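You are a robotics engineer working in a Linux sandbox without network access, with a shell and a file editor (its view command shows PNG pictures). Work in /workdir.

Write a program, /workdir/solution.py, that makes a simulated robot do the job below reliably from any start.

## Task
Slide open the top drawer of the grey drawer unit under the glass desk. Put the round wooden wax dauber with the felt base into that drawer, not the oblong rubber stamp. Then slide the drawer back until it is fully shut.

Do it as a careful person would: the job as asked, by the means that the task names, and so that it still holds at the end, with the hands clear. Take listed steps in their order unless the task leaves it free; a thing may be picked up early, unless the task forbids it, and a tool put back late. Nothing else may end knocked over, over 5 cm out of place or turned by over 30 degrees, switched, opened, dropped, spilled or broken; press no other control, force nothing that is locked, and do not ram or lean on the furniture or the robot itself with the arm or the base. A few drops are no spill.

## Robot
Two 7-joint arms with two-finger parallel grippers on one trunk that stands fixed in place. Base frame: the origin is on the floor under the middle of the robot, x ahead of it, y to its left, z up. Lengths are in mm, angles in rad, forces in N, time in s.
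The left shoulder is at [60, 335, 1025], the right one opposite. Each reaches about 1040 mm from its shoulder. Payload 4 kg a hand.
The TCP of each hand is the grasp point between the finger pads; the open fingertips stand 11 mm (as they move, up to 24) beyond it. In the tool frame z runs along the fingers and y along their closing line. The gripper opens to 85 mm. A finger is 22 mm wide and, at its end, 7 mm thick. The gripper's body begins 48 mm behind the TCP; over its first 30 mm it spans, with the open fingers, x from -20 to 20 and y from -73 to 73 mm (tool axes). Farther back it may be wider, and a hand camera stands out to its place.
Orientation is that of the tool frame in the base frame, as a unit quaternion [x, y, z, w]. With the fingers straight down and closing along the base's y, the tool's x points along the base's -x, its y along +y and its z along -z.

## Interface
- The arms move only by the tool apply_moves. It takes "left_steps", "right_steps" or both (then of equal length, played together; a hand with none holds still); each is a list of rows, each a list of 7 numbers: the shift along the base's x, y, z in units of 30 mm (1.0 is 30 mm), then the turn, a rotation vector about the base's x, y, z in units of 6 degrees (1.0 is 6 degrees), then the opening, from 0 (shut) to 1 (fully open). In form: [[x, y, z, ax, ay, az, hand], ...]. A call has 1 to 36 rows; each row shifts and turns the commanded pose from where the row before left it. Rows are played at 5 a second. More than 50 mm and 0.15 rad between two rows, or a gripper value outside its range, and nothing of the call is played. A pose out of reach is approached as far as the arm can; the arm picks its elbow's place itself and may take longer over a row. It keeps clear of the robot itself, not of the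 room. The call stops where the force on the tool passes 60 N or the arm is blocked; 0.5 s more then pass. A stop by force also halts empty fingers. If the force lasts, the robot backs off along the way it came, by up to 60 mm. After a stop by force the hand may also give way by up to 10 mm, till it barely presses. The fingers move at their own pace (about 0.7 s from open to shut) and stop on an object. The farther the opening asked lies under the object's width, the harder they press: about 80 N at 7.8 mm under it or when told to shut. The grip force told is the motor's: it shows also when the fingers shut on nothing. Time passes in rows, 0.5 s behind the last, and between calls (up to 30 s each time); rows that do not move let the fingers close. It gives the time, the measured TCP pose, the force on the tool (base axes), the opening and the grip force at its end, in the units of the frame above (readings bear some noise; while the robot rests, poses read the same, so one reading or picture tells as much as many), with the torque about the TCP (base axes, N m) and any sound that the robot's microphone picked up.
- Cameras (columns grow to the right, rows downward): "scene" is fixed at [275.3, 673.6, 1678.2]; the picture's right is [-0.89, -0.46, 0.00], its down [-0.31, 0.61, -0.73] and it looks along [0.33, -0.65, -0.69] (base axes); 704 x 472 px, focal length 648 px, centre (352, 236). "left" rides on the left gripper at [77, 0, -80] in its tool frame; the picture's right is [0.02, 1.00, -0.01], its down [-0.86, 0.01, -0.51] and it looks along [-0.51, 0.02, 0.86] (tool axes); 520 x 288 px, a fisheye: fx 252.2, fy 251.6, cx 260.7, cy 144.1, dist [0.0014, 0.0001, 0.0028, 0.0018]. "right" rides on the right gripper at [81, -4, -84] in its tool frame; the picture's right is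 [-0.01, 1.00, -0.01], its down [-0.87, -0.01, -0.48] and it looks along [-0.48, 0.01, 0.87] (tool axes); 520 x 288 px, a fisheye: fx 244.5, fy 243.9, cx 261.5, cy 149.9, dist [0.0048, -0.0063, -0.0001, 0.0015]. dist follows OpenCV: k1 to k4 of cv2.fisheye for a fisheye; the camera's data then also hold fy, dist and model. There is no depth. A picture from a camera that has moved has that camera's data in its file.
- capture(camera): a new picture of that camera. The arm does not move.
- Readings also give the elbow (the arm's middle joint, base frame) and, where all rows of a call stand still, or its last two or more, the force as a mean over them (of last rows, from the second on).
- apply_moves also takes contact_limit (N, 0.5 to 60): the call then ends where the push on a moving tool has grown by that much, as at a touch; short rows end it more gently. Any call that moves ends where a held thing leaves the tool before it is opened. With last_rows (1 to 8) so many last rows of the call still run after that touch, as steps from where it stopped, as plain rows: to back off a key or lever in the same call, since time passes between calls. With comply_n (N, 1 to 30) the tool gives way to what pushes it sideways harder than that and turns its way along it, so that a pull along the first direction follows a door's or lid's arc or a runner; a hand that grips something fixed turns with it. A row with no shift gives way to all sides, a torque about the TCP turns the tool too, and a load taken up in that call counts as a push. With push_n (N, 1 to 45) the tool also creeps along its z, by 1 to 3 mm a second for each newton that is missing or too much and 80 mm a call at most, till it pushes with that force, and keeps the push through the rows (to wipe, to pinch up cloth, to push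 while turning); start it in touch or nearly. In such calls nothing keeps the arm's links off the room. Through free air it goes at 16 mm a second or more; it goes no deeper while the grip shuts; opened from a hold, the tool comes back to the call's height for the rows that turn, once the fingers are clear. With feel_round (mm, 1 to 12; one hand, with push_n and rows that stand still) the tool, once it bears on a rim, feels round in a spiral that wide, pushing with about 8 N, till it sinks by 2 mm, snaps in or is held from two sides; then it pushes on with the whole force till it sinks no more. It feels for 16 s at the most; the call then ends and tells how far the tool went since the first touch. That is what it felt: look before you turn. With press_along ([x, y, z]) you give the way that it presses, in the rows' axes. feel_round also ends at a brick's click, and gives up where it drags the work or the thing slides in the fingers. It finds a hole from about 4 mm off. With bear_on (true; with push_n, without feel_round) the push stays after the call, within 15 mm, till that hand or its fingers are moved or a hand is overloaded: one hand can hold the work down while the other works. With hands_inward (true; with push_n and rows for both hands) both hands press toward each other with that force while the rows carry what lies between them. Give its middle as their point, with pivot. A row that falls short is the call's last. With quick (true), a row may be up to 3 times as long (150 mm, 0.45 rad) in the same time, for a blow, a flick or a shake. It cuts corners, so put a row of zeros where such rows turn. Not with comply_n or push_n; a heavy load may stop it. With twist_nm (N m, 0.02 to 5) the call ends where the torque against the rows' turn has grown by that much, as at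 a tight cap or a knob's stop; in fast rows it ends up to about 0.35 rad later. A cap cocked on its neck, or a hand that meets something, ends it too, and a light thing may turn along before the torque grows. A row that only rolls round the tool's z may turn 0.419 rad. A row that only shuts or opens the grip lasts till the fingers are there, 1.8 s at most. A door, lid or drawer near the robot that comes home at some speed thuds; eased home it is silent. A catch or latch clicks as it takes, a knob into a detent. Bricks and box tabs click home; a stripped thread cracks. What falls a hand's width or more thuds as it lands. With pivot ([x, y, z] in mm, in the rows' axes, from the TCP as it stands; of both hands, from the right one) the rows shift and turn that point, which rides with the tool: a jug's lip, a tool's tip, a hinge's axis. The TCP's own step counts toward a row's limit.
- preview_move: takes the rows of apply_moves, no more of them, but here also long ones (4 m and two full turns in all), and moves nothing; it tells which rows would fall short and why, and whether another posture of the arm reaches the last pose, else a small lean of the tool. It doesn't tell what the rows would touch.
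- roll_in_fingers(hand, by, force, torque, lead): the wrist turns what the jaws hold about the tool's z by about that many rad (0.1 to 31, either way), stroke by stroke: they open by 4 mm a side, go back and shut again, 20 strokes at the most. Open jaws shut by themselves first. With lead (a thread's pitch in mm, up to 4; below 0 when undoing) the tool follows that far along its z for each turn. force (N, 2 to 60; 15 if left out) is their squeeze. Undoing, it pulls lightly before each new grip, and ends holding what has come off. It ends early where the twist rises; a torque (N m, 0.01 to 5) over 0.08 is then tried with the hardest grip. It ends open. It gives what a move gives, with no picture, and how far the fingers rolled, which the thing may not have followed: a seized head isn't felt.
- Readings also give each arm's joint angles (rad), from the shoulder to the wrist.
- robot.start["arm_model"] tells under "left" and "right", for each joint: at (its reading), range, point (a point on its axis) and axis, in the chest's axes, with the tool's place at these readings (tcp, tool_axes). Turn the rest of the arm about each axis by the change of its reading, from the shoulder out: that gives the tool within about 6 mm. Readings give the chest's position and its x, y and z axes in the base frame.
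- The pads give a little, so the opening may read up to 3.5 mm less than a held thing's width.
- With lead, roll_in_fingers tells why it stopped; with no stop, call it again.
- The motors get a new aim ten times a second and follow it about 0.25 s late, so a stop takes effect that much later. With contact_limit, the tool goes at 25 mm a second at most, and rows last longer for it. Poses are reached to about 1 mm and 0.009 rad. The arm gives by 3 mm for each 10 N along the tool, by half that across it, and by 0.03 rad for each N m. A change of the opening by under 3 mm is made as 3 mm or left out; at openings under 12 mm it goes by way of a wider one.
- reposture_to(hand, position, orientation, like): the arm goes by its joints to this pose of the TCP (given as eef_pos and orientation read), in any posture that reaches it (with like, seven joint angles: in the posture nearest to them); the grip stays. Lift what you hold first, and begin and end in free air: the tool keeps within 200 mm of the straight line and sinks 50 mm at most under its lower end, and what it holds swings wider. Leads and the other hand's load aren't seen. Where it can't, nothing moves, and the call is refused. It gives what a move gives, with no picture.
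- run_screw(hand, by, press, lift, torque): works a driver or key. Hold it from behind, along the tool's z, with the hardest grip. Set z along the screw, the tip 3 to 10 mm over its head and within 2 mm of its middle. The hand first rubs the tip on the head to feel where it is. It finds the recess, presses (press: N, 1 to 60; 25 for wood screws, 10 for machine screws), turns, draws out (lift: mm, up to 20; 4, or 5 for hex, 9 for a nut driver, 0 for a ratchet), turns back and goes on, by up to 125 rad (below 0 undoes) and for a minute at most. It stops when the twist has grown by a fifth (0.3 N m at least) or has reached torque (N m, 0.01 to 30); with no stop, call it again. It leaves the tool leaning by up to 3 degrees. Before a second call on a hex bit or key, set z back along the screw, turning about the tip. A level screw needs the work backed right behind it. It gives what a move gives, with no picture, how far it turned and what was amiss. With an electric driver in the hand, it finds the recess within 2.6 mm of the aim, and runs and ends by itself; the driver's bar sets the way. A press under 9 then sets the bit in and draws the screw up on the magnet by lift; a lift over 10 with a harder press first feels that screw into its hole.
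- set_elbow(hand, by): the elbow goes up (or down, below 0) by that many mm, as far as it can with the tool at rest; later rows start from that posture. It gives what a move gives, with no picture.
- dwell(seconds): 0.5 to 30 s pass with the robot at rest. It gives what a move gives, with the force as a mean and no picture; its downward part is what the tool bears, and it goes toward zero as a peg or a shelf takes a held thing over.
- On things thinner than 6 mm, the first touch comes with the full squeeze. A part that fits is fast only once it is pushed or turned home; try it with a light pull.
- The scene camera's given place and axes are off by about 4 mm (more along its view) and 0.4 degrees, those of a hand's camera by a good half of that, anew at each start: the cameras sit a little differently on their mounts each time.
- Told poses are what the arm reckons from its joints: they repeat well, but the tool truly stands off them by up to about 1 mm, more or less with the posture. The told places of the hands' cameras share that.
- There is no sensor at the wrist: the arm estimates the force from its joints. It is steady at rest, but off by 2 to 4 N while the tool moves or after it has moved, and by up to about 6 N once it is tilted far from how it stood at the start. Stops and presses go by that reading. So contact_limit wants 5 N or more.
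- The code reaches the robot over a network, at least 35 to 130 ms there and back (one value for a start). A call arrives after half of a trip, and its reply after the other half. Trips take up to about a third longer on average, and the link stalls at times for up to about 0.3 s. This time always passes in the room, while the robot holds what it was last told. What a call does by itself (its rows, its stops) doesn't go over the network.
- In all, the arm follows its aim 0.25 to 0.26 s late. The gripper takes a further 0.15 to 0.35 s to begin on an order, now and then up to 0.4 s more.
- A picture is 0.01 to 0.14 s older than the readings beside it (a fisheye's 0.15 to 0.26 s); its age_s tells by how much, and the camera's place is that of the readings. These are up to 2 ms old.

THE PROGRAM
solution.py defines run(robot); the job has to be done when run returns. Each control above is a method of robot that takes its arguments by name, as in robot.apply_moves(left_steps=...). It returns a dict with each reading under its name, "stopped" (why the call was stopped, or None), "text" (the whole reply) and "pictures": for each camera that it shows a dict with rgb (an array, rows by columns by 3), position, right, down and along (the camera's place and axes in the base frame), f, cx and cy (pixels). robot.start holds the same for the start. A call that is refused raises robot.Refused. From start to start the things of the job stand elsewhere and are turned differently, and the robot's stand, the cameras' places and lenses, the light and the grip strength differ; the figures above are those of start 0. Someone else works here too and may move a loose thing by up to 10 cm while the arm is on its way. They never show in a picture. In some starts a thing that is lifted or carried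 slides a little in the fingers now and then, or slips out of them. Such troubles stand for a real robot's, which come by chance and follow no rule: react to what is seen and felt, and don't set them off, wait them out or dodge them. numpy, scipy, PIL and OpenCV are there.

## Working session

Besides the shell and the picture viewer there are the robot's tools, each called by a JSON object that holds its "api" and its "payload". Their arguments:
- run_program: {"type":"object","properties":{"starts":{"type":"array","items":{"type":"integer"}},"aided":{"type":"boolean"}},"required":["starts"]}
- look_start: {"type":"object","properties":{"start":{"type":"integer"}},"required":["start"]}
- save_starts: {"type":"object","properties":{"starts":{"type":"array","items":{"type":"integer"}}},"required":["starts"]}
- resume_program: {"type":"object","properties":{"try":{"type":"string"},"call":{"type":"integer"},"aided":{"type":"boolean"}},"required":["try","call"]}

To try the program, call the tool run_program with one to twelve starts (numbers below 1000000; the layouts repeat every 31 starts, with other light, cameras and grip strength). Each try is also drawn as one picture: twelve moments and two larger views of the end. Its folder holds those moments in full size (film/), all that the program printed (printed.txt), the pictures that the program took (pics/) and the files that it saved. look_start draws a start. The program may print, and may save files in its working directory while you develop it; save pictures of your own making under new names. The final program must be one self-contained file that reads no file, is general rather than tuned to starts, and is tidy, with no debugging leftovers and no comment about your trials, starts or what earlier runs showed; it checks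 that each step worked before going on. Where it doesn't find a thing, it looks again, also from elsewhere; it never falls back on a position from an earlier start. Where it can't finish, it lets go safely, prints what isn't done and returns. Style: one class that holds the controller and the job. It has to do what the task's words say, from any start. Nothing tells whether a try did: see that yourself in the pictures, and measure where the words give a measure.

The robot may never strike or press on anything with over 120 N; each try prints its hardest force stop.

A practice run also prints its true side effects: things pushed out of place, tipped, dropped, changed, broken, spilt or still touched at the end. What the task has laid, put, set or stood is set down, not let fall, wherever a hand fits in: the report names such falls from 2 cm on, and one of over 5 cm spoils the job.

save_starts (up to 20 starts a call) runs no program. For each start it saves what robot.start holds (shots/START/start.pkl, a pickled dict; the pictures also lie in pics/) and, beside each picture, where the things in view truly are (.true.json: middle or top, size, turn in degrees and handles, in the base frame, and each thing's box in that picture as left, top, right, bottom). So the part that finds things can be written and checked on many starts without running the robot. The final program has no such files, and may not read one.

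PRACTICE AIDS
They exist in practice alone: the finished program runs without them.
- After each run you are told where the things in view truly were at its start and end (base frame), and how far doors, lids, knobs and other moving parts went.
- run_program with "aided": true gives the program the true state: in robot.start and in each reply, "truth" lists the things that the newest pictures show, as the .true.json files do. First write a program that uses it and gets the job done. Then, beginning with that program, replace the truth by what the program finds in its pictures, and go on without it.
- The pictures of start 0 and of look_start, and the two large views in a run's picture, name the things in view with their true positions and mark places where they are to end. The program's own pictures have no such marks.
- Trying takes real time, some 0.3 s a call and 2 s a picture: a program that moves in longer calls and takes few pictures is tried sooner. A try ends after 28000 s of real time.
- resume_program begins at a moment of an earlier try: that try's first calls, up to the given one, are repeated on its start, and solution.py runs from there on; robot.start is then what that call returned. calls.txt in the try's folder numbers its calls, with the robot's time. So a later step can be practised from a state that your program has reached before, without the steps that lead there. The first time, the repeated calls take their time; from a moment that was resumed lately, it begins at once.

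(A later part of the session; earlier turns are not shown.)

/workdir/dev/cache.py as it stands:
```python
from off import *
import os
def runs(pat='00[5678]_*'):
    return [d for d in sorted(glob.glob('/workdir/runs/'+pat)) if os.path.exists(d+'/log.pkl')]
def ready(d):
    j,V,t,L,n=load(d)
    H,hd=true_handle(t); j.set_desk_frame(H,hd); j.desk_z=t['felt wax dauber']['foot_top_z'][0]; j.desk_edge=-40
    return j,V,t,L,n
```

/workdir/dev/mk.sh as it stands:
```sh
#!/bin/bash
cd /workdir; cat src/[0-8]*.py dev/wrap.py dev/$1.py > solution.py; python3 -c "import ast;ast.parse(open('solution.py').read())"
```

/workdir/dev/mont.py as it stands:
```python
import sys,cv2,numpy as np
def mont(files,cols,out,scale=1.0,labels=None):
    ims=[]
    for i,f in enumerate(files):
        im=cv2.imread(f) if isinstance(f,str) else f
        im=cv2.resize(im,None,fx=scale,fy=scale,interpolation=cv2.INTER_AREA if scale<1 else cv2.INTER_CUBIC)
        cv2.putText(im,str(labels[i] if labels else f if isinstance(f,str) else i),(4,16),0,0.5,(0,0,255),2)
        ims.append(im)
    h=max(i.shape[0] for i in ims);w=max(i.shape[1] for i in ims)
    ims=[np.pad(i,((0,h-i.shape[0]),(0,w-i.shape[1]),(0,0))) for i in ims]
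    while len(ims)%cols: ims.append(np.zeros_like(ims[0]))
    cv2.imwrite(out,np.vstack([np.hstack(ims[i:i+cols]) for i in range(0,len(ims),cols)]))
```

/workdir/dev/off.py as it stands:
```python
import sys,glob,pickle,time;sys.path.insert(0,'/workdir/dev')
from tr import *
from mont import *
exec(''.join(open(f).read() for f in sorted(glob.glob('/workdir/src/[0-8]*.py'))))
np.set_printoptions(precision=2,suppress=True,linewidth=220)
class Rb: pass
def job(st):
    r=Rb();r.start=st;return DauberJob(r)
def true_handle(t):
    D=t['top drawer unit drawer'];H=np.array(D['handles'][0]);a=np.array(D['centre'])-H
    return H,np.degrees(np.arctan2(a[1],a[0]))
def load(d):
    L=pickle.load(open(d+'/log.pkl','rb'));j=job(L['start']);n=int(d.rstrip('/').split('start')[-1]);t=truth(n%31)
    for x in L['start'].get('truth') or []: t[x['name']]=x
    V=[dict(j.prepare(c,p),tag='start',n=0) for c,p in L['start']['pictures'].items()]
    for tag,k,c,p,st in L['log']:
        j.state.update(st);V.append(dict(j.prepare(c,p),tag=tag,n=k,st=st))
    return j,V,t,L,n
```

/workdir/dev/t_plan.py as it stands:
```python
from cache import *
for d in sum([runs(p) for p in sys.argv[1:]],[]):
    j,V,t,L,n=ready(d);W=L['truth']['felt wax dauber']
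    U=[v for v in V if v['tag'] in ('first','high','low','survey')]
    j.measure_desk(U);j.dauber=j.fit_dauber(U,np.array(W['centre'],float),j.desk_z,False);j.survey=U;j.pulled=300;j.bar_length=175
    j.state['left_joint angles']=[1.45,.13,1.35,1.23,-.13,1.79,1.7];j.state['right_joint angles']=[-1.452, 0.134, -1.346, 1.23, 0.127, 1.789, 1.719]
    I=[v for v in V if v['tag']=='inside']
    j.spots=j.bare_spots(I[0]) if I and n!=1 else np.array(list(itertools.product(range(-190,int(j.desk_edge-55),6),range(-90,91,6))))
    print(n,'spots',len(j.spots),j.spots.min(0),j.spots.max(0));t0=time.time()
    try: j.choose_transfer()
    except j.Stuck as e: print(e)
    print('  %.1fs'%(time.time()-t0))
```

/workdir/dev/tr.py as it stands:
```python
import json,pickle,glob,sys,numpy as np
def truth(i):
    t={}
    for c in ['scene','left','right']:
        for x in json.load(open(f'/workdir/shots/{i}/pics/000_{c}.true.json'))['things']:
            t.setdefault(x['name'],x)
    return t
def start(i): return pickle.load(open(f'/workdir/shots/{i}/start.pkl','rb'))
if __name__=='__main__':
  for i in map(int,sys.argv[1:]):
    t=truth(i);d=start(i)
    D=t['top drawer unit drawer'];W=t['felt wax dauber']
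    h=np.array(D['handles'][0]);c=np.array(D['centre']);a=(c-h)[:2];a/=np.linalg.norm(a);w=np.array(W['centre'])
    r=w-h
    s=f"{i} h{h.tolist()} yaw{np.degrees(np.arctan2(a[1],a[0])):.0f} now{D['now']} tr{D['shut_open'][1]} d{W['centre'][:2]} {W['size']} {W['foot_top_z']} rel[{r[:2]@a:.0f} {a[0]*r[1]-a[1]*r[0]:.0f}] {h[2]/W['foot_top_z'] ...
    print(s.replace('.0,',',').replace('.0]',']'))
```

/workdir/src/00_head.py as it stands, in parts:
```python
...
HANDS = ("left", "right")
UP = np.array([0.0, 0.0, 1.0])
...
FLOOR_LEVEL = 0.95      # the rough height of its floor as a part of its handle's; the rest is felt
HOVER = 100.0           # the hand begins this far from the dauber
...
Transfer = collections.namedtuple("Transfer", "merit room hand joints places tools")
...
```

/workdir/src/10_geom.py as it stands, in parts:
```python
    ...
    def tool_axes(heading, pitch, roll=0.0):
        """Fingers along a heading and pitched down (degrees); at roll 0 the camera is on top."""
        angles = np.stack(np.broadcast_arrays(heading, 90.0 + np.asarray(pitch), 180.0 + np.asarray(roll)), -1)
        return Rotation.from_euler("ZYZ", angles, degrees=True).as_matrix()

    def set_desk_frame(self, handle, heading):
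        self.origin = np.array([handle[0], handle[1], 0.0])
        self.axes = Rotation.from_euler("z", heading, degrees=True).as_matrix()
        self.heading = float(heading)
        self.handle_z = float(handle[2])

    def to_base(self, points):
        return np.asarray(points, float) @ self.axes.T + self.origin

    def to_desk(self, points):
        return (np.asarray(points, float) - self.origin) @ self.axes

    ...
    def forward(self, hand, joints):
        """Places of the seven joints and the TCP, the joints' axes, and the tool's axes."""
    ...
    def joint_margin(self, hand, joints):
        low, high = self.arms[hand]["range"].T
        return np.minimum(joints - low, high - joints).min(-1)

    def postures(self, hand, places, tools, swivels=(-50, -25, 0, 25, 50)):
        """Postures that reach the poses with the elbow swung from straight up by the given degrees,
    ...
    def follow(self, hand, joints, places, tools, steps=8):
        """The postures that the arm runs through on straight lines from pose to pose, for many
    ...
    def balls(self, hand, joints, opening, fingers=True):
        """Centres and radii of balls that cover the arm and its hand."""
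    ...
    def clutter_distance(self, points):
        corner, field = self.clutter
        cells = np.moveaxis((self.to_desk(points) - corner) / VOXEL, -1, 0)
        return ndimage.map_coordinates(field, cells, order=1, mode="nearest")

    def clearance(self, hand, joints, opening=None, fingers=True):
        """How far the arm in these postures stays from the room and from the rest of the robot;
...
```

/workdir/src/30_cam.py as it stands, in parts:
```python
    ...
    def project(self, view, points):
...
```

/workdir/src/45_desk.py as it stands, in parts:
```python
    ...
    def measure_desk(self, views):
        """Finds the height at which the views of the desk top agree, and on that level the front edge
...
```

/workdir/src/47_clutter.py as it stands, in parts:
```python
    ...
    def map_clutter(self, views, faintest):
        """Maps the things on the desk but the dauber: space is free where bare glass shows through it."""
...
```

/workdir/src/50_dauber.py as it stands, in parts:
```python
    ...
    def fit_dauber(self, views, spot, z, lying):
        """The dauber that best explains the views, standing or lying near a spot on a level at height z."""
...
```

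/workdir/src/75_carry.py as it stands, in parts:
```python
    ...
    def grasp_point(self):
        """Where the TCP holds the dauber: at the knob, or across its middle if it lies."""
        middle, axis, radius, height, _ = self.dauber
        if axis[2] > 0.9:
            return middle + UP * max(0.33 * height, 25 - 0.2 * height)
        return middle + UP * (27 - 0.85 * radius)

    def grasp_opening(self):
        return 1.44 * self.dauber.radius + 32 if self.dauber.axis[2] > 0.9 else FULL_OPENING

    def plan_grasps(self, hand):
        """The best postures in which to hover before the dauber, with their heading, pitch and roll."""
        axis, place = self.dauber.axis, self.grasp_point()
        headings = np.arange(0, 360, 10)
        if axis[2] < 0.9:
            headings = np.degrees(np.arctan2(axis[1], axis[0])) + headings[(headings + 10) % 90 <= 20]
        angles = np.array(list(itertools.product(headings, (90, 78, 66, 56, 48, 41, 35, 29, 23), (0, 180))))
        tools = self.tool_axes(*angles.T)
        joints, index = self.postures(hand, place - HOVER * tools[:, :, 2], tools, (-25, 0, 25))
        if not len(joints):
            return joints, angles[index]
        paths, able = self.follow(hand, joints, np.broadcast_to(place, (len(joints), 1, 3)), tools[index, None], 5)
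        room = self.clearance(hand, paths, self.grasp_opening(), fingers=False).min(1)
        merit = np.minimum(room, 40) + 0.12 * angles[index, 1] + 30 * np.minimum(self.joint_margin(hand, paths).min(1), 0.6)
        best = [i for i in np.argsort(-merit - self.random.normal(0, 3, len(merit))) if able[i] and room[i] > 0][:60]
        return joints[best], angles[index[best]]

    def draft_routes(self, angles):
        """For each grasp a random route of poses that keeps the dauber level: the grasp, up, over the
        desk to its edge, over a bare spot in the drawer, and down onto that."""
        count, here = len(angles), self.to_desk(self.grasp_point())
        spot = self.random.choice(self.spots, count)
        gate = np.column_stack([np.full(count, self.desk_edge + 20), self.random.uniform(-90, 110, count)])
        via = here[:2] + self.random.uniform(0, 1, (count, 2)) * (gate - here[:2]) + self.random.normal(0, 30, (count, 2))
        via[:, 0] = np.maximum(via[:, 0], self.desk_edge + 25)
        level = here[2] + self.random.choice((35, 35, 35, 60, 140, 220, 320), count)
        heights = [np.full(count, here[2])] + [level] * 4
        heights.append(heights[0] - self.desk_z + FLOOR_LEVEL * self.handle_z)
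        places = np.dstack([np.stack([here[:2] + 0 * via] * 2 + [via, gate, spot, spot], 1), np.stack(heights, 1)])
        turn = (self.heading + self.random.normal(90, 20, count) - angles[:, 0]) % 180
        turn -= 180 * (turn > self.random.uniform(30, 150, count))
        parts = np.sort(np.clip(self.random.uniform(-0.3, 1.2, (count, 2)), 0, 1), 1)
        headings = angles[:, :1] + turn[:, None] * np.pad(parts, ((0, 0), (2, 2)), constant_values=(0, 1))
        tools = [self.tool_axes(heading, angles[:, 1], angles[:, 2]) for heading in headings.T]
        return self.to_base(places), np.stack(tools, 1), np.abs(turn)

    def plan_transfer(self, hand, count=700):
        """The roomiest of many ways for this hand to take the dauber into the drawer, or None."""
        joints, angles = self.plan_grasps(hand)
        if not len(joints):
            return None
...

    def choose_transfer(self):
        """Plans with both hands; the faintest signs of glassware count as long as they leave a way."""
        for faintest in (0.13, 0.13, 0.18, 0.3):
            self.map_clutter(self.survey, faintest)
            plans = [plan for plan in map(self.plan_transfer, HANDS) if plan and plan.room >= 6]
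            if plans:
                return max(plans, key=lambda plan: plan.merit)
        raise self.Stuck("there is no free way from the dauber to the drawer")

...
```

```bash
cd /workdir; python3 - <<'E'
s=open('src/75_carry.py').read()
i=s.index('    def plan_grasps');k=s.index('    def choose_transfer')
s=s[:i]+'''    def plan_grasps(self, hand):
        """Good postures in which to hover before the dauber, with their heading, pitch and roll."""
        axis, place = self.dauber.axis, self.grasp_point()
        headings = np.arange(0, 360, 6)
        if axis[2] < 0.9:
            headings = np.degrees(np.arctan2(axis[1], axis[0])) + headings[(headings + 12) % 90 <= 24]
        angles = np.array(list(itertools.product(headings, (90, 82, 74, 68, *range(62, 22, -4)), (0, 180))))
        tools = self.tool_axes(*angles.T)
        joints, index = self.postures(hand, place - HOVER * tools[:, :, 2], tools, (-25, 0, 25))
        if not len(joints):
            return joints, angles[index]
        paths, able = self.follow(hand, joints, np.broadcast_to(place, (len(joints), 1, 3)), tools[index, None], 4)
        room = self.clearance(hand, paths, self.grasp_opening(), fingers=False).min(1)
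        merit = np.minimum(room, 30) + 0.15 * angles[index, 1] + self.random.normal(0, 4, len(room))
        best = [i for i in np.argsort(-merit) if able[i] and room[i] > 0][:100]
        return joints[best], angles[index[best]]

    def draft_routes(self, angles, traits):
        """For each grasp, and eleven numbers from 0 to 1, a route of poses that keeps the dauber level:
        the grasp, up, over the desk to its edge, over a bare spot in the drawer, and down onto that."""
        rise, back, via_a, via_b, gate_b, spot_a, spot_b, end, side, *parts = traits.T
        heading, pitch, roll = angles.T
        here = self.to_desk(self.grasp_point())
        lift = 35 + 300 * rise ** 2
        fingers = self.tool_axes(heading - self.heading, pitch)[:, :, 2]
        lifted = here + lift[:, None] * (UP - (back / np.sin(np.radians(pitch)))[:, None] * fingers * [1, 1, 0])
        gate = np.column_stack([0 * lift + self.desk_edge + 20, 200 * gate_b - 100, lifted[:, 2]])
        via = lifted + np.column_stack([1.4 * via_a - 0.4, 1.2 * via_b - 0.2, lift]) * (gate - lifted)
        for place in (lifted, via):
            place[:, 0] = np.maximum(place[:, 0], min(here[0], self.desk_edge + 30))
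        wish = self.spots.min(0) + np.column_stack([spot_a, spot_b]) * np.ptp(self.spots, axis=0)
        over = np.column_stack([self.spots[distance.cdist(wish, self.spots).argmin(1)], lifted[:, 2]])
        down = over - np.outer(lift + self.desk_z - FLOOR_LEVEL * self.handle_z, UP)
        turn = (self.heading + 30 + 120 * end - heading) % 180
        turn -= 180 * (turn > 30 + 120 * side)
        parts = [0, 0, *np.clip(1.5 * np.sort(parts, 0) - 0.3, 0, 1), 1, 1]
        tools = np.stack([self.tool_axes(heading + part * turn, pitch, roll) for part in parts], 1)
        return self.to_base(np.stack([here + 0 * via, lifted, via, gate, over, down], 1)), tools

    def rate_routes(self, hand, joints, places, tools):
        """The merit of each route and the least room along it."""
        paths, able = self.follow(hand, joints, places, tools, 8)
        merit, least = np.full((2, len(joints)), -np.inf)
        if able.any():
            paths, places, tools = paths[able], places[able], tools[able]
            room = self.clearance(hand, paths, self.grasp_opening(), fingers=False)
            load = self.forward(hand, paths[:, 12:])[0][:, :, 7] + self.dauber.middle - self.grasp_point()
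            at_grasp, in_drawer = room[:, :12].min(1), room[:, -8:].min(1)
            on_way = np.minimum(room[:, 12:-8].min(1), self.clutter_distance(load).min(1) - 30)
            least[able] = np.min([at_grasp, on_way, in_drawer], 0)
            merit[able] = (2 * np.minimum(least[able], 15) + 0.5 * np.minimum([at_grasp, on_way, in_drawer], 35).sum(0)
                           + 30 * np.minimum(self.joint_margin(hand, paths).min(1), 0.5) - 15 * tools[:, 0, 2, 2]
                           - 0.03 * np.linalg.norm(np.diff(places, axis=1), axis=2).sum(1)
                           - np.linalg.norm(np.diff(paths, axis=1), axis=2).sum(1))
            self.dbg = np.zeros((len(joints), 4)); self.dbg[able] = np.c_[at_grasp, on_way, in_drawer, self.joint_margin(hand, paths).min(1)]  # DEV
        return merit, least

    def plan_transfer(self, hand):
        """The best way for this hand to take the dauber into the drawer, bred from random ones, or None."""
        joints, angles = self.plan_grasps(hand)
        if not len(joints):
            return None
        grasps, traits = np.arange(1500) % len(joints), self.random.uniform(size=(1500, 11))
        for spread in (0.2, 0.15, 0.1, 0.06, 0):
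            places, tools = self.draft_routes(angles[grasps], traits)
            merit, room = self.rate_routes(hand, joints[grasps], places, tools)
            order = np.argsort(-merit)
            best, parents = order[0], np.resize(order[:30], 300)
            plan = Transfer(merit[best], room[best], hand, joints[grasps[[best]]], places[best], tools[best])
            if spread in (0.2, 0): print('PLAN', hand, len(joints), np.isfinite(merit).sum(), 'merit %.0f' % merit[best], self.dbg[best], angles[grasps[best]], np.degrees(np.arctan2(*(tools[best, -1, :, 1] @ self.axes)[1::-1])).round(), self.to_desk(places[best]).round().astype(int).tolist()[:5] if np.isfinite(merit[best]) and not spread else '')  # DEV
            grasps, traits = grasps[parents], traits[parents]
            traits[30:] = np.clip(traits[30:] + self.random.normal(0, spread, (270, 11)), 0, 1)
        return plan

'''+s[k:]
s=s.replace("        if able.any():\n            paths, places","        self.dbg = np.zeros((len(joints), 4))  # DEV\n        if able.any():\n            paths, places")
open('src/75_carry.py','w').write(s)
E
cd dev; sed -i 's/j.pulled=300/j.pulled=270-j.desk_edge/' t_plan.py; python3 t_plan.py '007_start4' '008_start9'  '007_start22' '008_start2[13]' 008_start30
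```

```text
4 spots 1447 [-196.  -90.] [-121.   90.]
PLAN left 64 483 merit 11 [ 8.54 55.29 10.3   0.36] [312  26   0] -177.0 
PLAN left 64 257 merit 18 [ 8.54 34.21 19.62  0.35] [312  26   0] -166.0 [[160, 432, 884], [87, 522, 1095], [32, 461, 1095], [-44, 41, 1095], [-157, -30, 1095]]
  5.7s
9 spots 620 [-190  -90] [-76  90]
PLAN left 100 319 merit 55 [26.85 39.63 26.67  0.39] [348  50   0] -124.0 
PLAN left 100 288 merit 58 [33.5  44.75 25.29  0.41] [ 0 50  0] -126.0 [[234, 320, 868], [127, 328, 1093], [148, 353, 1093], [2, 98, 1093], [-88, 18, 1093]]
  5.0s
22 spots 1802 [-179.  -90.] [-77.  90.]
PLAN left 61 418 merit 22 [ 9.75 34.13 19.43  0.23] [312  30   0] -152.0 
PLAN left 61 261 merit 26 [ 9.76 37.35 21.47  0.26] [312  30   0] -157.0 [[168, 307, 703], [78, 420, 919], [86, 344, 919], [0, 17, 919], [-101, -39, 919]]
  6.2s
21 spots 1361 [-187.  -90.] [-115.   90.]
PLAN left 100 233 merit 17 [63.19  5.52 16.34  0.42] [342  54   0] -133.0 
PLAN left 100 260 merit 54 [59.43 33.05 27.27  0.71] [342  46   0] -129.0 [[80, 418, 890], [11, 445, 1211], [-5, 430, 1211], [-38, 86, 1211], [-124, -21, 1211]]
  5.3s
23 spots 917 [-196.  -45.] [-109.   90.]
PLAN left 100 867 merit 79 [39.06 33.61 25.75  0.39] [48 58  0] -140.0 
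PLAN left 100 298 merit 83 [39.06 42.97 30.53  0.45] [48 58  0] -136.0 [[143, 163, 779], [143, 163, 814], [118, 128, 814], [-32, 100, 814], [-133, 9, 814]]
  7.4s
30 spots 2124 [-177.  -90.] [-75.  90.]
PLAN left 100 370 merit 56 [50.59 25.25 18.57  0.52] [348  58   0] -134.0 
PLAN left 100 293 merit 66 [50.59 32.71 26.99  0.56] [348  58   0] -142.0 [[139, 414, 706], [12, 437, 915], [12, 286, 915], [2, 78, 915], [-105, 6, 915]]
  5.9s
```

```bash
cd /workdir/dev; cat > t.py <<'E'
from cache import *
for d in ('007_start4','007_start22'):
    j,V,t,L,n=ready('/workdir/runs/'+d);W=L['truth']['felt wax dauber']
    U=[v for v in V if v['tag'] in ('first','high','low','survey')]
    j.measure_desk(U);j.dauber=j.fit_dauber(U,np.array(W['centre'],float),j.desk_z,False);j.survey=U;j.pulled=300;j.bar_length=175
    j.state['right_joint angles']=[-1.452, 0.134, -1.346, 1.23, 0.127, 1.789, 1.719]
    j.map_clutter(U,.13);H=j.dbg[1]
    for k,x in {**t,**L['truth']}.items():
        if 'bottle' in k:
            c=j.to_desk(x['centre']);print(k,c,x['size']);i0,i1=np.round((c-j.clutter[0])[:2]/6).astype(int)
            if c[0]<150: print(H[i0,i1-9:i1+10],H[i0-9:i0+10,i1])
    g=j.grasp_point();print(j.to_desk(g))
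    for p in (62,58,54,50,42,34,26):
        s=f'{p}:'
        for h in range(-54,40,8):
            q,i=j.postures('left',g,j.tool_axes(h,p),(0,))
            if not len(q): s+='      -';continue
            c,r=j.balls('left',q[0],j.grasp_opening(),False);dd=j.clutter_distance(c)-r;s+=' %3.0f/%-2d'%(dd.min(),dd.argmin())
        print(s)
E
python3 t.py
```

```text
bore oil refill bottle cap [ 42.5  396.45 983.  ] [33.0, 33.0, 19.0]
[  0.   0.   0.   0. 138. 150. 150. 150. 150. 150. 150. 150. 150. 150. 150. 150.   0.   0.   0.] [  0.   0.   0. 150. 150. 150. 150. 150. 150. 150. 162. 162. 162. 162. 162. 126.   0.   0.   0.]
bore oil refill bottle [ 42.5  396.45 912.  ] [63.0, 63.0, 153.0]
[  0.   0.   0.   0. 138. 150. 150. 150. 150. 150. 150. 150. 150. 150. 150. 150.   0.   0.   0.] [  0.   0.   0. 150. 150. 150. 150. 150. 150. 150. 162. 162. 162. 162. 162. 126.   0.   0.   0.]
bath concentrate bottle cap [286.81 246.91 983.  ] [33.0, 33.0, 19.0]
bath concentrate bottle [286.81 246.91 912.  ] [63.0, 63.0, 153.0]
[160.26 432.32 884.2 ]
62:      -      -      -      -      -      -      -      -      -      -      -      -
58:      -      -      -      -      -   2/3   -6/7  -15/7  -25/7  -33/7       -      -
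54:      -      -      -      -  -1/13  -2/3  -10/3  -18/7  -32/7  -37/7  -33/7       -
50:      -      -      -  -7/13  -5/13  -6/3  -15/3  -21/3  -34/7  -41/7  -37/7  -31/2 
42:      -      -  -3/13 -10/13 -12/13 -12/3  -23/2  -36/2  -40/7  -49/2  -51/2  -33/3 
34:      -   6/13  -4/13 -11/13 -19/13 -15/13 -26/3  -44/2  -59/2  -59/2  -55/3  -46/2 
26:      -   6/13  -4/13 -12/13 -22/13 -25/13 -26/3  -45/3  -62/2  -68/2  -61/3  -50/3 
bore oil refill bottle cap [ 41.53 285.08 779.  ] [30.0, 30.0, 15.0]
[  0.   0.   0. 126. 138. 174. 174. 174. 174. 174. 174. 174. 162. 150.   0.   0.   0.   0.   0.] [  0.   0.   0. 138. 150. 174. 174. 174. 174. 174. 174. 162. 162. 138.  60.   0.   0.   0.   0.]
bore oil refill bottle [ 41.53 285.08 723.  ] [57.0, 57.0, 121.0]
[  0.   0.   0. 126. 138. 174. 174. 174. 174. 174. 174. 174. 162. 150.   0.   0.   0.   0.   0.] [  0.   0.   0. 138. 150. 174. 174. 174. 174. 174. 174. 162. 162. 138.  60.   0.   0.   0.   0.]
[168.23 307.35 702.72]
62:      -      -      -      -      -      -      -      -      -      -      -      -
58:      -      -      -      -      -      -  -6/2       -      -      -      -      -
54:      -      -      -  14/13   8/2   -3/2  -14/2  -20/2  -25/2       -      -      -
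50:      -      -      -  10/13   6/2   -7/2  -20/2  -29/2  -34/2  -32/2       -      -
42:      -      -   4/13   3/13   1/3  -11/2  -27/2  -44/2  -55/2  -53/2  -46/2       -
34:      -   7/13  -0/13  -2/13  -1/3  -14/3  -27/3  -50/2  -67/2  -65/2  -49/2       -
26:      -   8/13  -2/13  -7/13  -6/13 -18/9  -34/9  -49/2  -67/2  -68/2  -50/2       -
```

```bash
cd /workdir; python3 - <<'E'
s=open('src/75_carry.py').read()
s=s.replace("if able[i] and room[i] > 0][:100]","if able[i] and room[i] > -5][:100]")
s=s.replace('''        for faintest in (0.13, 0.13, 0.18, 0.3):
            self.map_clutter(self.survey, faintest)
            plans = [plan for plan in map(self.plan_transfer, HANDS) if plan and plan.room >= 6]''','''        for faintest, least in ((0.13, 5), (0.13, 0), (0.18, 0), (0.3, -5)):
            self.map_clutter(self.survey, faintest)
            plans = [plan for plan in map(self.plan_transfer, HANDS) if plan and plan.room >= least]''')
s=s.replace("1.44 * self.dauber.radius + 32","1.44 * self.dauber.radius + 28")
open('src/75_carry.py','w').write(s)
E
bash dev/mk.sh full
```

```text
(no output)
```

{"api": "run_program", "payload": {"starts": [0,4,9,24], "aided": true}}

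```text
start 0: the program ran to its end; ended at 308 s after 115 calls; force stops 0; side effects: none; picture: runs/009_start0/film.png
truly, at the start (base frame, mm): top drawer unit drawer middle [1066.0, -190.0, 563.0], slid to 0.0 (shut 0.0, open 463.0); felt wax dauber middle [950.0, 179.0, 881.0], turned 41.0 degrees
truly, at the end (base frame, mm): top drawer unit drawer middle [1066.0, -190.0, 563.0], slid to 0.0 (shut 0.0, open 463.0); felt wax dauber middle [997.0, -217.0, 578.0], turned -15.0 degrees
truly, parts that move: top drawer unit drawer slides from 0 (shut) to 463 (open) mm: 0 at the start, 0 to 301.7 on the way, 0 at the end; middle drawer unit drawer slides from 0 (shut) to 463 (open) mm: 0 at the start, 0 to 0 on the way, 0 at the end

start 4: the program ran to its end; ended at 218 s after 75 calls; force stops 0; side effects: none; picture: runs/009_start4/film.png
truly, at the start (base frame, mm): top drawer unit drawer middle [1027.0, -77.0, 527.0], slid to 0.0 (shut 0.0, open 446.0); felt wax dauber middle [933.0, 348.0, 862.0], turned -1.0 degrees; bore oil refill bottle cap middle [815.0, 310.0, 983.0], turned -41.0 degrees
truly, at the end (base frame, mm): top drawer unit drawer middle [727.0, -91.0, 527.0], slid to 300.0 (shut 0.0, open 446.0); felt wax dauber middle [933.0, 348.0, 862.0], turned -1.0 degrees; top drawer unit drawer inside top [787.0, -88.0, 514.0], turned -87.0 degrees
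truly, parts that move: top drawer unit drawer slides from 0 (shut) to 446 (open) mm: 0 at the start, 0 to 300 on the way, 300 at the end; middle drawer unit drawer slides from 0 (shut) to 446 (open) mm: 0 at the start, 0 to 0 on the way, 0 at the end

start 9: the program ran to its end; ended at 227 s after 83 calls; force stops 0; side effects: none; picture: runs/009_start9/film.png
truly, at the start (base frame, mm): top drawer unit drawer middle [1031.0, -30.0, 515.0], slid to -0.0 (shut 0.0, open 512.0); felt wax dauber middle [971.0, 285.0, 854.0], turned -93.0 degrees
truly, at the end (base frame, mm): top drawer unit drawer middle [731.0, -54.0, 515.0], slid to 300.7 (shut 0.0, open 512.0); felt wax dauber middle [971.0, 285.0, 854.0], turned -93.0 degrees; top drawer unit drawer inside top [799.0, -49.0, 502.0], turned -86.0 degrees
truly, parts that move: top drawer unit drawer slides from 0 (shut) to 512 (open) mm: -0 at the start, -0 to 300.7 on the way, 300.7 at the end; middle drawer unit drawer slides from 0 (shut) to 512 (open) mm: 0 at the start, 0 to 0 on the way, 0 at the end

start 24: the program ran to its end; ended at 258 s after 92 calls; force stops 0; side effects: none; picture: runs/009_start24/film.png
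truly, at the start (base frame, mm): top drawer unit drawer middle [780.0, 622.0, 445.0], slid to 0.0 (shut 0.0, open 448.0); felt wax dauber middle [592.0, 484.0, 690.0], turned 40.0 degrees; kitchen roll middle [636.0, 670.0, 768.0], turned -113.0 degrees; kitchen roll middle [743.0, 542.0, 768.0], turned 27.0 degrees
truly, at the end (base frame, mm): top drawer unit drawer middle [780.0, 622.0, 445.0], slid to 0.0 (shut 0.0, open 448.0)
truly, parts that move: top drawer unit drawer slides from 0 (shut) to 448 (open) mm: 0 at the start, 0 to 299.7 on the way, 0 at the end; middle drawer unit drawer slides from 0 (shut) to 448 (open) mm: 0 at the start, 0 to 0 on the way, 0 at the end; bottom drawer unit drawer slides from 0 (shut) to 448 (open) mm: 0 at the start, 0 to 0 on the way, 0 at the end
```

```bash
cd /workdir; cat > dev/show.sh <<'E'
#!/bin/bash
for d in "$@"; do echo "=== $d"; grep -v -E '^ *$' /workdir/runs/$d/printed.txt | grep -v -E '^   # .*\] +$' | cut -c1-${W:-230}; done
E
chmod +x dev/show.sh; dev/show.sh 009_start0 009_start4 009_start9 009_start24
```

```text
=== 009_start0
>> get_bearings 0
STROKE right 0 stop 300 room 22 [ 0.75 -0.17 -0.63]
>> check_drawer 21
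PULLED None 301.6
PULLED 302.0 301.6
>> survey_desk 26
SEEN 3 [(array([ 99., 357., 875.]), np.False_, 0.91)]
SEEN 3 [(array([ 97., 356., 883.]), np.False_, 0.98)]
SEEN 6 [(array([ 96., 357., 883.]), np.False_, 0.96)]
PLAN left 100 154 merit 41 [27.56 12.5  11.28  0.44] [342  50   0] -139.0 
PLAN left 100 283 merit 58 [46.28 16.53 17.11  0.46] [ 0 50  0] -138.0 [[96, 357, 901], [82, 356, 940], [-24, 356, 940], [-34, 91, 940], [-122, -39, 940]]
>> take_dauber 50
SEEN 1 [(array([ 95., 356., 885.]), np.False_, 0.99)]
SEEN 1 [(array([ 97., 356., 885.]), np.False_, 0.99)]
SEEN 1 [(array([ 98., 356., 884.]), np.False_, 0.99)]
>> carry 57
>> set_down 62
   # 63 apply left 172.3 n27 [698.5, -197.5, 606.0] F [-1.2, -1.9, -0.1] w 32.4 el [ 428.  130. 1062.] stopped in row 13 (left hand): the force on the tool changed by as much as was asked; the  
   # 64 apply left 173.8 n18 [698.1, -197.2, 606.0] F [-1.5, -1.1, -1.1] w 32.4 el [ 428.  130. 1062.] stopped in row 5 (left hand): the force on the tool changed by as much as was asked; the c 
>> dauber_in_drawer 67
>> check_drawer 67
PULLED 475.0 301.6
SEEN 2 [(array([-119.,  -35.,  573.]), np.False_, 0.87)]
>> shut_drawer 75
STROKE right 475 stop 142 room 7 [ 0.47 -0.34 -0.81]
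>> check_drawer 84
PULLED 293.0 475.0
STROKE right 293 stop 0 room 22 [ 0.7  -0.17 -0.7 ]
   # 96 apply right 263.6 n29 [823.8, -165.7, 577.0] F [-8.2, 17.0, 0.6] w 12.5 el [ 449. -177.  974.]  ['heard: click']
STROKE right -5 stop 0 room 22 [ 0.77 -0.   -0.64]
   # 106 apply right 285.3 n17 [822.1, -169.2, 578.5] F [-0.6, -2.5, 2.2] w 12.5 el [ 481. -315. 1024.] stopped in row 8 (right hand): the force on the tool changed by as much as was asked; the  
>> check_drawer 109
PULLED -7.0 -5.1
END 307.7
=== 009_start4
>> get_bearings 0
STROKE right 0 stop 300 room 22 [ 0.7   0.17 -0.7 ]
>> check_drawer 22
PULLED 298.0 299.7
>> survey_desk 26
SEEN 3 [(array([160., 432., 867.]), np.False_, 0.98)]
SEEN 3 []
SEEN 7 [(array([161., 432., 865.]), np.False_, 0.97)]
SEEN 3 []
Not done: putting the dauber into it, shutting it (the dauber isn't to be seen on the desk).
END 217.6
=== 009_start9
>> get_bearings 0
STROKE right 0 stop 300 room 15 [ 0.64  0.   -0.77]
>> check_drawer 23
PULLED 372.0 300.6
>> survey_desk 27
SEEN 3 [(array([240., 319., 846.]), np.False_, 0.97), (array([464., -87., 854.]), np.False_, 0.81)]
   # 41 reposture_to REFUSED it found no way there; nothing moved
SEEN 3 []
SEEN 7 [(array([241., 319., 847.]), np.False_, 0.97)]
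SEEN 3 []
Not done: putting the dauber into it, shutting it (the dauber isn't to be seen on the desk).
END 226.9
=== 009_start24
>> get_bearings 0
STROKE left 0 stop 300 room 19 [ 0.85  0.17 -0.49]
>> check_drawer 27
PULLED 294.0 299.2
>> survey_desk 32
SEEN 3 [(array([ 10.,  41., 689.]), np.False_, 0.94)]
SEEN 3 [(array([ 11.,  41., 690.]), np.False_, 0.97)]
SEEN 6 [(array([ 11.,  41., 690.]), np.False_, 0.96)]
PLAN left 100 1158 merit 96 [37.12 35.92 35.52  0.76] [84 82  0] -29.0 
PLAN left 100 300 merit 97 [35.89 35.4  39.03  0.76] [270  90   0] 131.0 [[11, 41, 706], [11, 41, 741], [11, 39, 741], [6, 30, 741], [-122, -3, 741]]
PLAN right 25 12 merit -48 [ 35.82  53.07 -27.19   0.15] [66 26  0] -52.0 
PLAN right 25 198 merit -39 [ 35.82  46.19 -27.22   0.19] [66 26  0] -60.0 [[11, 41, 706], [11, 25, 756], [11, 24, 756], [6, 20, 756], [-116, -9, 756]]
>> take_dauber 56
SEEN 1 [(array([ 13.,  42., 692.]), np.False_, 0.94)]
SEEN 1 [(array([ 12.,  43., 691.]), np.False_, 0.96)]
SEEN 1 [(array([ 13.,  43., 691.]), np.False_, 0.98)]
>> carry 63
   # 67 apply left 195.5 n8 [536.0, 362.4, 741.6] F [-1.8, 0.0, 0.5] w 0.0 el [ 364.  360. 1314.] stopped in row 8 (left hand): the held thing left the tool; the commanded pose is now the  ['heard: thud']
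>> dauber_in_drawer 70
>> check_drawer 70
PULLED 291.0 299.2
SEEN 2 [(array([ 48., -62., 461.]), np.False_, 0.76)]
>> shut_drawer 74
STROKE left 299 stop 0 room 19 [ 0.81  0.34 -0.47]
   # 82 apply left 232.9 n28 [614.6, 442.1, 460.8] F [4.3, -4.5, 0.9] w 10.5 el [441. 196. 905.] stopped in row 21 (left hand): the force on the tool changed by as much as was asked; the  ['heard: click']
>> check_drawer 85
PULLED -2.0 -0.8
END 257.5
```

View /workdir/runs/009_start0/film.png

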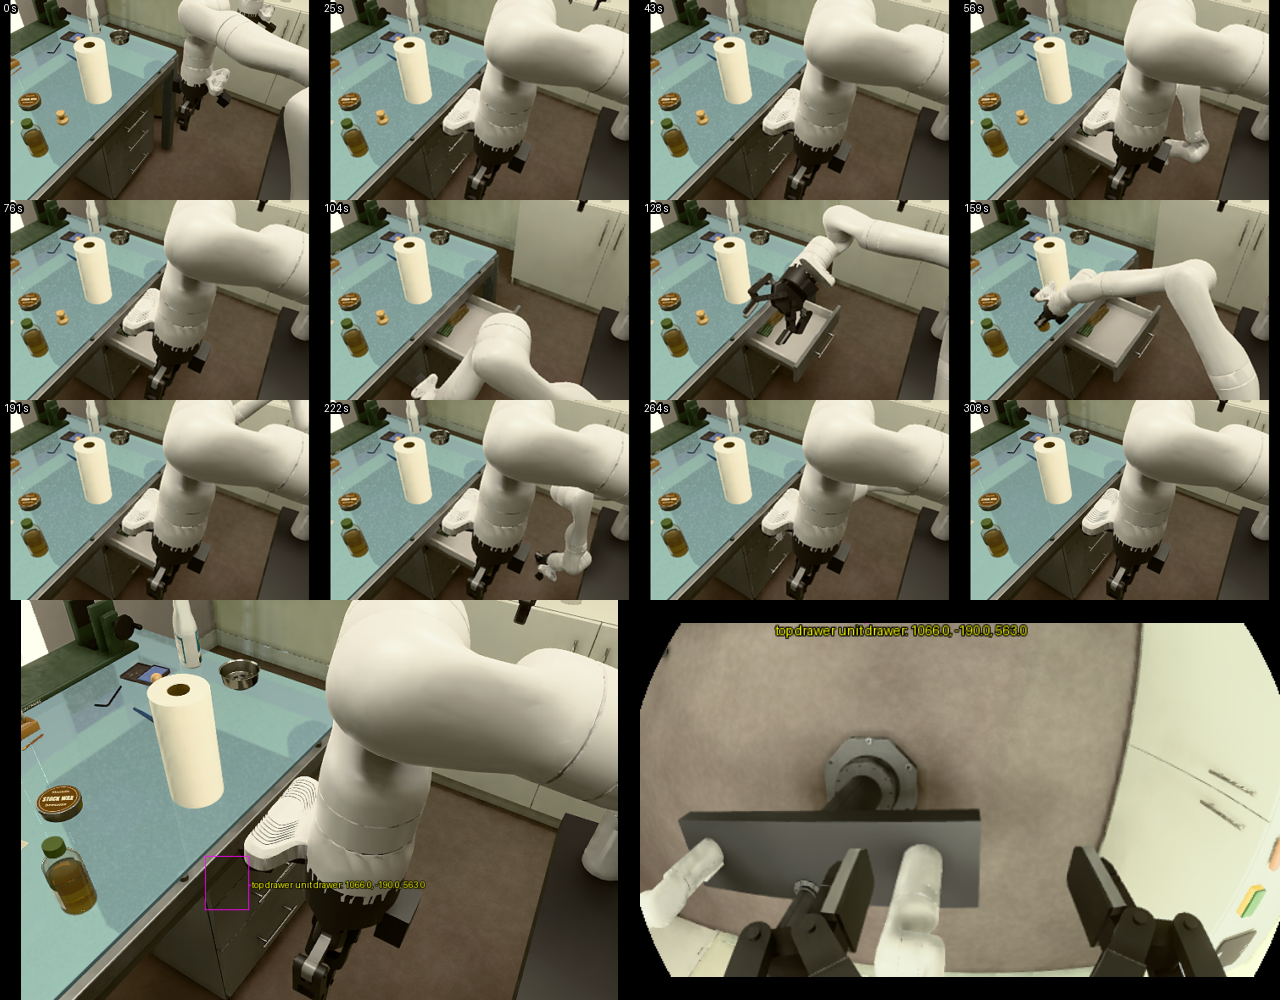

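```bash
cd /workdir/dev; cat > v1.py <<'E'
from off import *
# usage: v1.py tags scale cols runs...
ims=[];lab=[]
for d in sys.argv[4:]:
    L=pickle.load(open('/workdir/runs/'+d+'/log.pkl','rb'))
    for tag,k,c,p,st in L['log']:
        if tag in sys.argv[1].split(','):
            ims.append(np.ascontiguousarray(p['rgb'][...,::-1]));lab.append(f"{d[9:]} {tag} #{k}")
mont(ims,int(sys.argv[3]),'/workdir/dev/o.png',float(sys.argv[2]),lab)
E
python3 v1.py inside,verify,take 0.7 4 009_start0 009_start9 009_start24; grep -A12 '>> take_d' ../runs/009_start24/printed.txt | cut -c1-130; grep -A6 '>> carry' ../runs/009_start24/printed.txt | cut -c1-130;  grep -A8 'STROKE right 293' ../runs/009_start0/printed.txt | cut -c1-130
```

```text
>> take_dauber 56
   # 57 apply left 182.7 n2 [591.0, 482.8, 805.8] F [-0.4, 1.4, 1.2] w 58.4 el [ 352.  425. 1312.]  
SEEN 1 [(array([ 13.,  42., 692.]), np.False_, 0.94)]
   # 59 apply left 185.8 n11 [591.1, 484.4, 752.4] F [-0.6, -0.9, 1.2] w 58.4 el [ 375.  435. 1283.]  
SEEN 1 [(array([ 12.,  43., 691.]), np.False_, 0.96)]
   # 61 apply left 188.4 n9 [591.0, 485.3, 707.8] F [0.1, 0.2, 2.2] w 58.4 el [ 393.  441. 1257.]  
SEEN 1 [(array([ 13.,  43., 691.]), np.False_, 0.98)]
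   # 63 apply left 190.2 n2 [591.0, 485.3, 708.2] F [-0.1, 0.1, 2.3] w 30.0 el [ 393.  441. 1257.]  
>> carry 63
   # 64 apply left 191.8 n5 [590.9, 485.2, 743.1] F [0.8, 0.8, 0.2] w 30.0 el [ 378.  438. 1279.]  
   # 65 apply left 192.8 n1 [592.7, 482.2, 740.3] F [-0.7, 1.0, 1.2] w 30.0 el [ 381.  432. 1277.]  
   # 66 apply left 193.6 n1 [595.2, 471.0, 740.9] F [-0.6, 1.3, 0.9] w 30.0 el [ 383.  426. 1277.]  
   # 67 apply left 195.5 n8 [536.0, 362.4, 741.6] F [-1.8, 0.0, 0.5] w 0.0 el [ 364.  360. 1314.] stopped in row 8 (left hand): th
>> carry 63
   # 64 apply left 191.8 n5 [590.9, 485.2, 743.1] F [0.8, 0.8, 0.2] w 30.0 el [ 378.  438. 1279.]  
   # 65 apply left 192.8 n1 [592.7, 482.2, 740.3] F [-0.7, 1.0, 1.2] w 30.0 el [ 381.  432. 1277.]  
   # 66 apply left 193.6 n1 [595.2, 471.0, 740.9] F [-0.6, 1.3, 0.9] w 30.0 el [ 383.  426. 1277.]  
   # 67 apply left 195.5 n8 [536.0, 362.4, 741.6] F [-1.8, 0.0, 0.5] w 0.0 el [ 364.  360. 1314.] stopped in row 8 (left hand): th
   # 68 apply left 197.3 n2 [536.1, 362.1, 741.3] F [-1.7, -0.2, 0.6] w 58.8 el [ 364.  360. 1314.]  
   # 69 apply left 198.9 n5 [535.5, 362.3, 781.6] F [-1.0, 0.1, -0.4] w 58.8 el [ 340.  359. 1338.]  
STROKE right 293 stop 0 room 22 [ 0.7  -0.17 -0.7 ]
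   # 91 apply right 246.3 n2 [475.7, -124.5, 633.6] F [1.4, 0.7, 0.4] w 41.7 el [ 220.   40. 1146.]  
   # 92 apply right 247.4 n3 [503.1, -134.5, 605.2] F [0.0, 1.0, 1.4] w 41.7 el [ 247.   36. 1116.]  
   # 93 apply right 249.8 n9 [526.7, -142.8, 579.9] F [0.6, 2.7, 0.8] w 41.7 el [ 273.   27. 1091.]  
   # 94 apply right 251.4 n2 [526.6, -142.9, 577.6] F [1.2, 2.5, -0.7] w 12.1 el [ 273.   27. 1089.]  
   # 95 apply right 257.2 n26 [800.5, -163.7, 577.2] F [0.0, 12.1, 0.9] w 12.5 el [ 419. -111. 1013.]  
   # 96 apply right 263.6 n29 [823.8, -165.7, 577.0] F [-8.2, 17.0, 0.6] w 12.5 el [ 449. -177.  974.]  ['heard: click']
   # 97 apply right 265.8 n2 [823.8, -165.7, 577.0] F [0.6, -0.1, -1.0] w 42.5 el [ 449. -177.  974.]  
   # 98 apply right 267.2 n4 [805.8, -160.5, 611.5] F [2.0, -0.2, -1.1] w 42.5 el [ 451. -174. 1019.]  
```

View /workdir/dev/o.png

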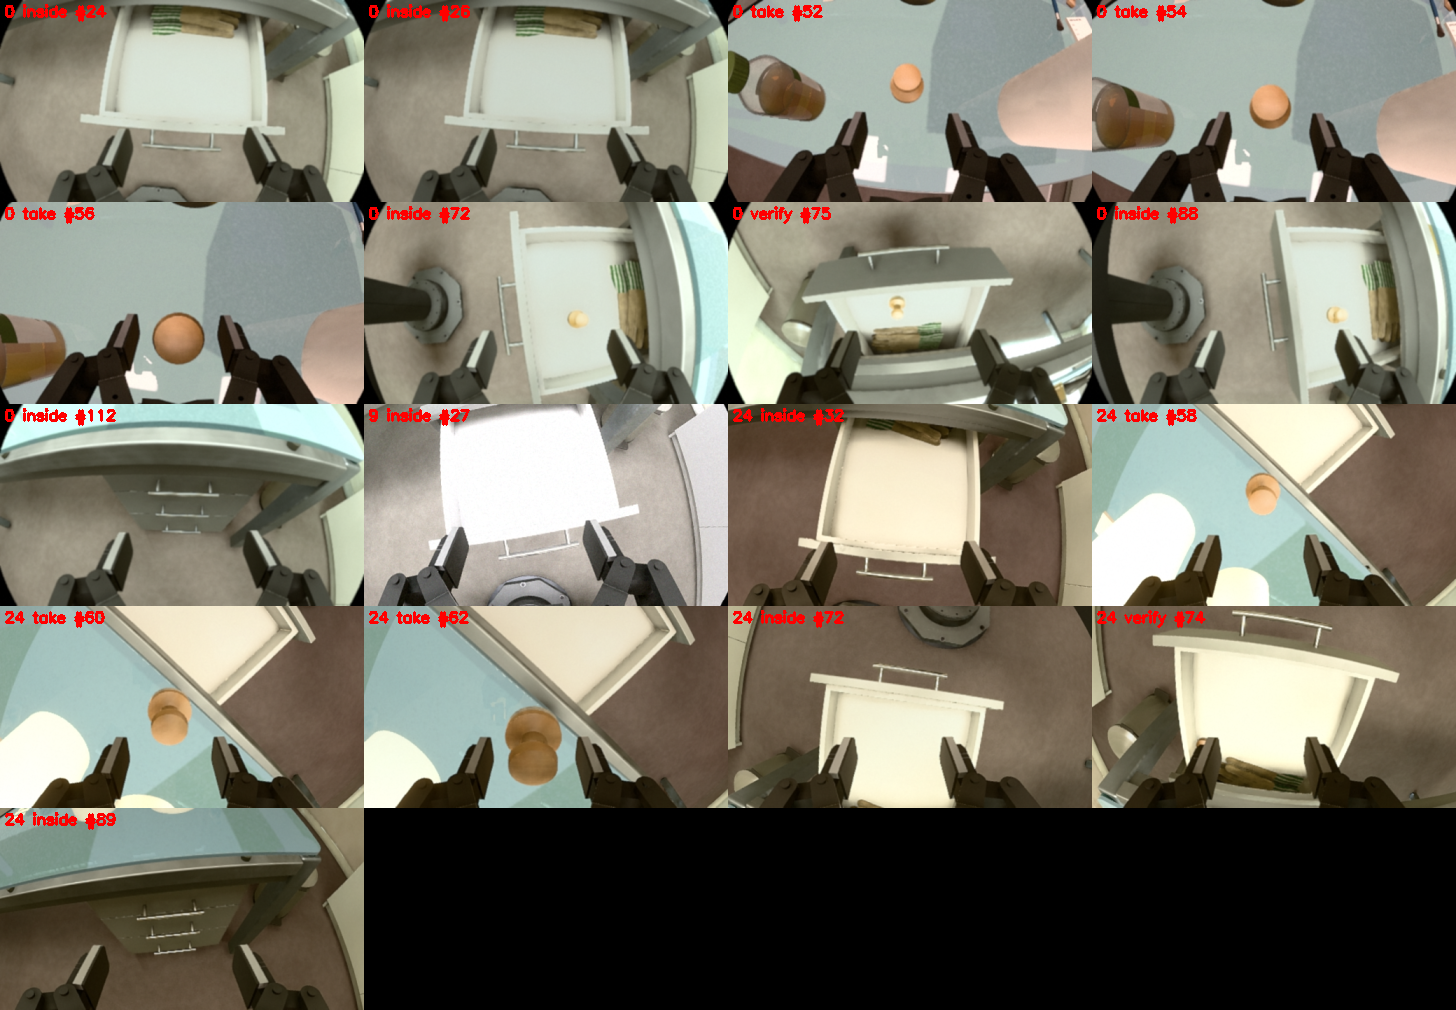

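```bash
cd /workdir/dev; cat >> cache.py <<'E'
def noted(d,name='survey_desk'):
    j,V,t,L,n=load('/workdir/runs/'+d if d[0]!='/' else d)
    N=[x for x in L['notes'] if x[0]==name][0][2]
    j.set_desk_frame(np.r_[N['origin'][:2],N['handle_z']],N['heading'])
    for k in ('bar_length','desk_z','desk_edge','pulled','spots'): setattr(j,k,N[k])
    return j,V,t,L,n
E
cat > t.py <<'E'
from cache import *
ims=[];lab=[]
for d in ('009_start4','009_start9'):
    j,V,t,L,n=noted(d);W=L['truth']['felt wax dauber'];c=np.array(W['centre'],float)
    U=[v for v in V if v['tag']=='survey'];print(j.desk_z,W['foot_top_z'],j.desk_edge)
    for S in (U[3:6],U[:6]):
        f=j.fit_dauber(S,c,j.desk_z,False);print(f.middle-c,f[2:],j.dbg)
    for v in U[:6]:
        im=cv2.getRectSubPix(np.ascontiguousarray(v['rgb'][...,::-1]),(80,80),tuple(j.project(v,c)));ims.append(im);lab.append(j.to_desk(v['position']).round())
mont(ims,6,'/workdir/dev/o.png',2.5,lab)
E
python3 t.py
```

```text
841.0722036197803 [836.0, 889.0] -68.0
[-4.18  0.82  1.54] (np.float64(24.12909409280407), np.float64(55.73160882395931), 0.6975769111682537) [0.76 0.63 0.64]
[-4.14  3.35  5.16] (np.float64(21.89157347582847), np.float64(56.438818289814414), 0.9214059790621896) [0.95 0.98 0.98 0.78]
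819.5329867720878 [827.0, 881.0] -16.0
[0.75 2.24 3.15] (np.float64(24.190362602808804), np.float64(63.44411536574289), 0.7594445572380393) [0.84 0.68 0.67]
[-0.52  0.96 -1.25] (np.float64(25.10486045854968), np.float64(54.84552151625257), 0.9046860889940944) [0.9  0.89 0.91 0.92 0.77 0.68]
```

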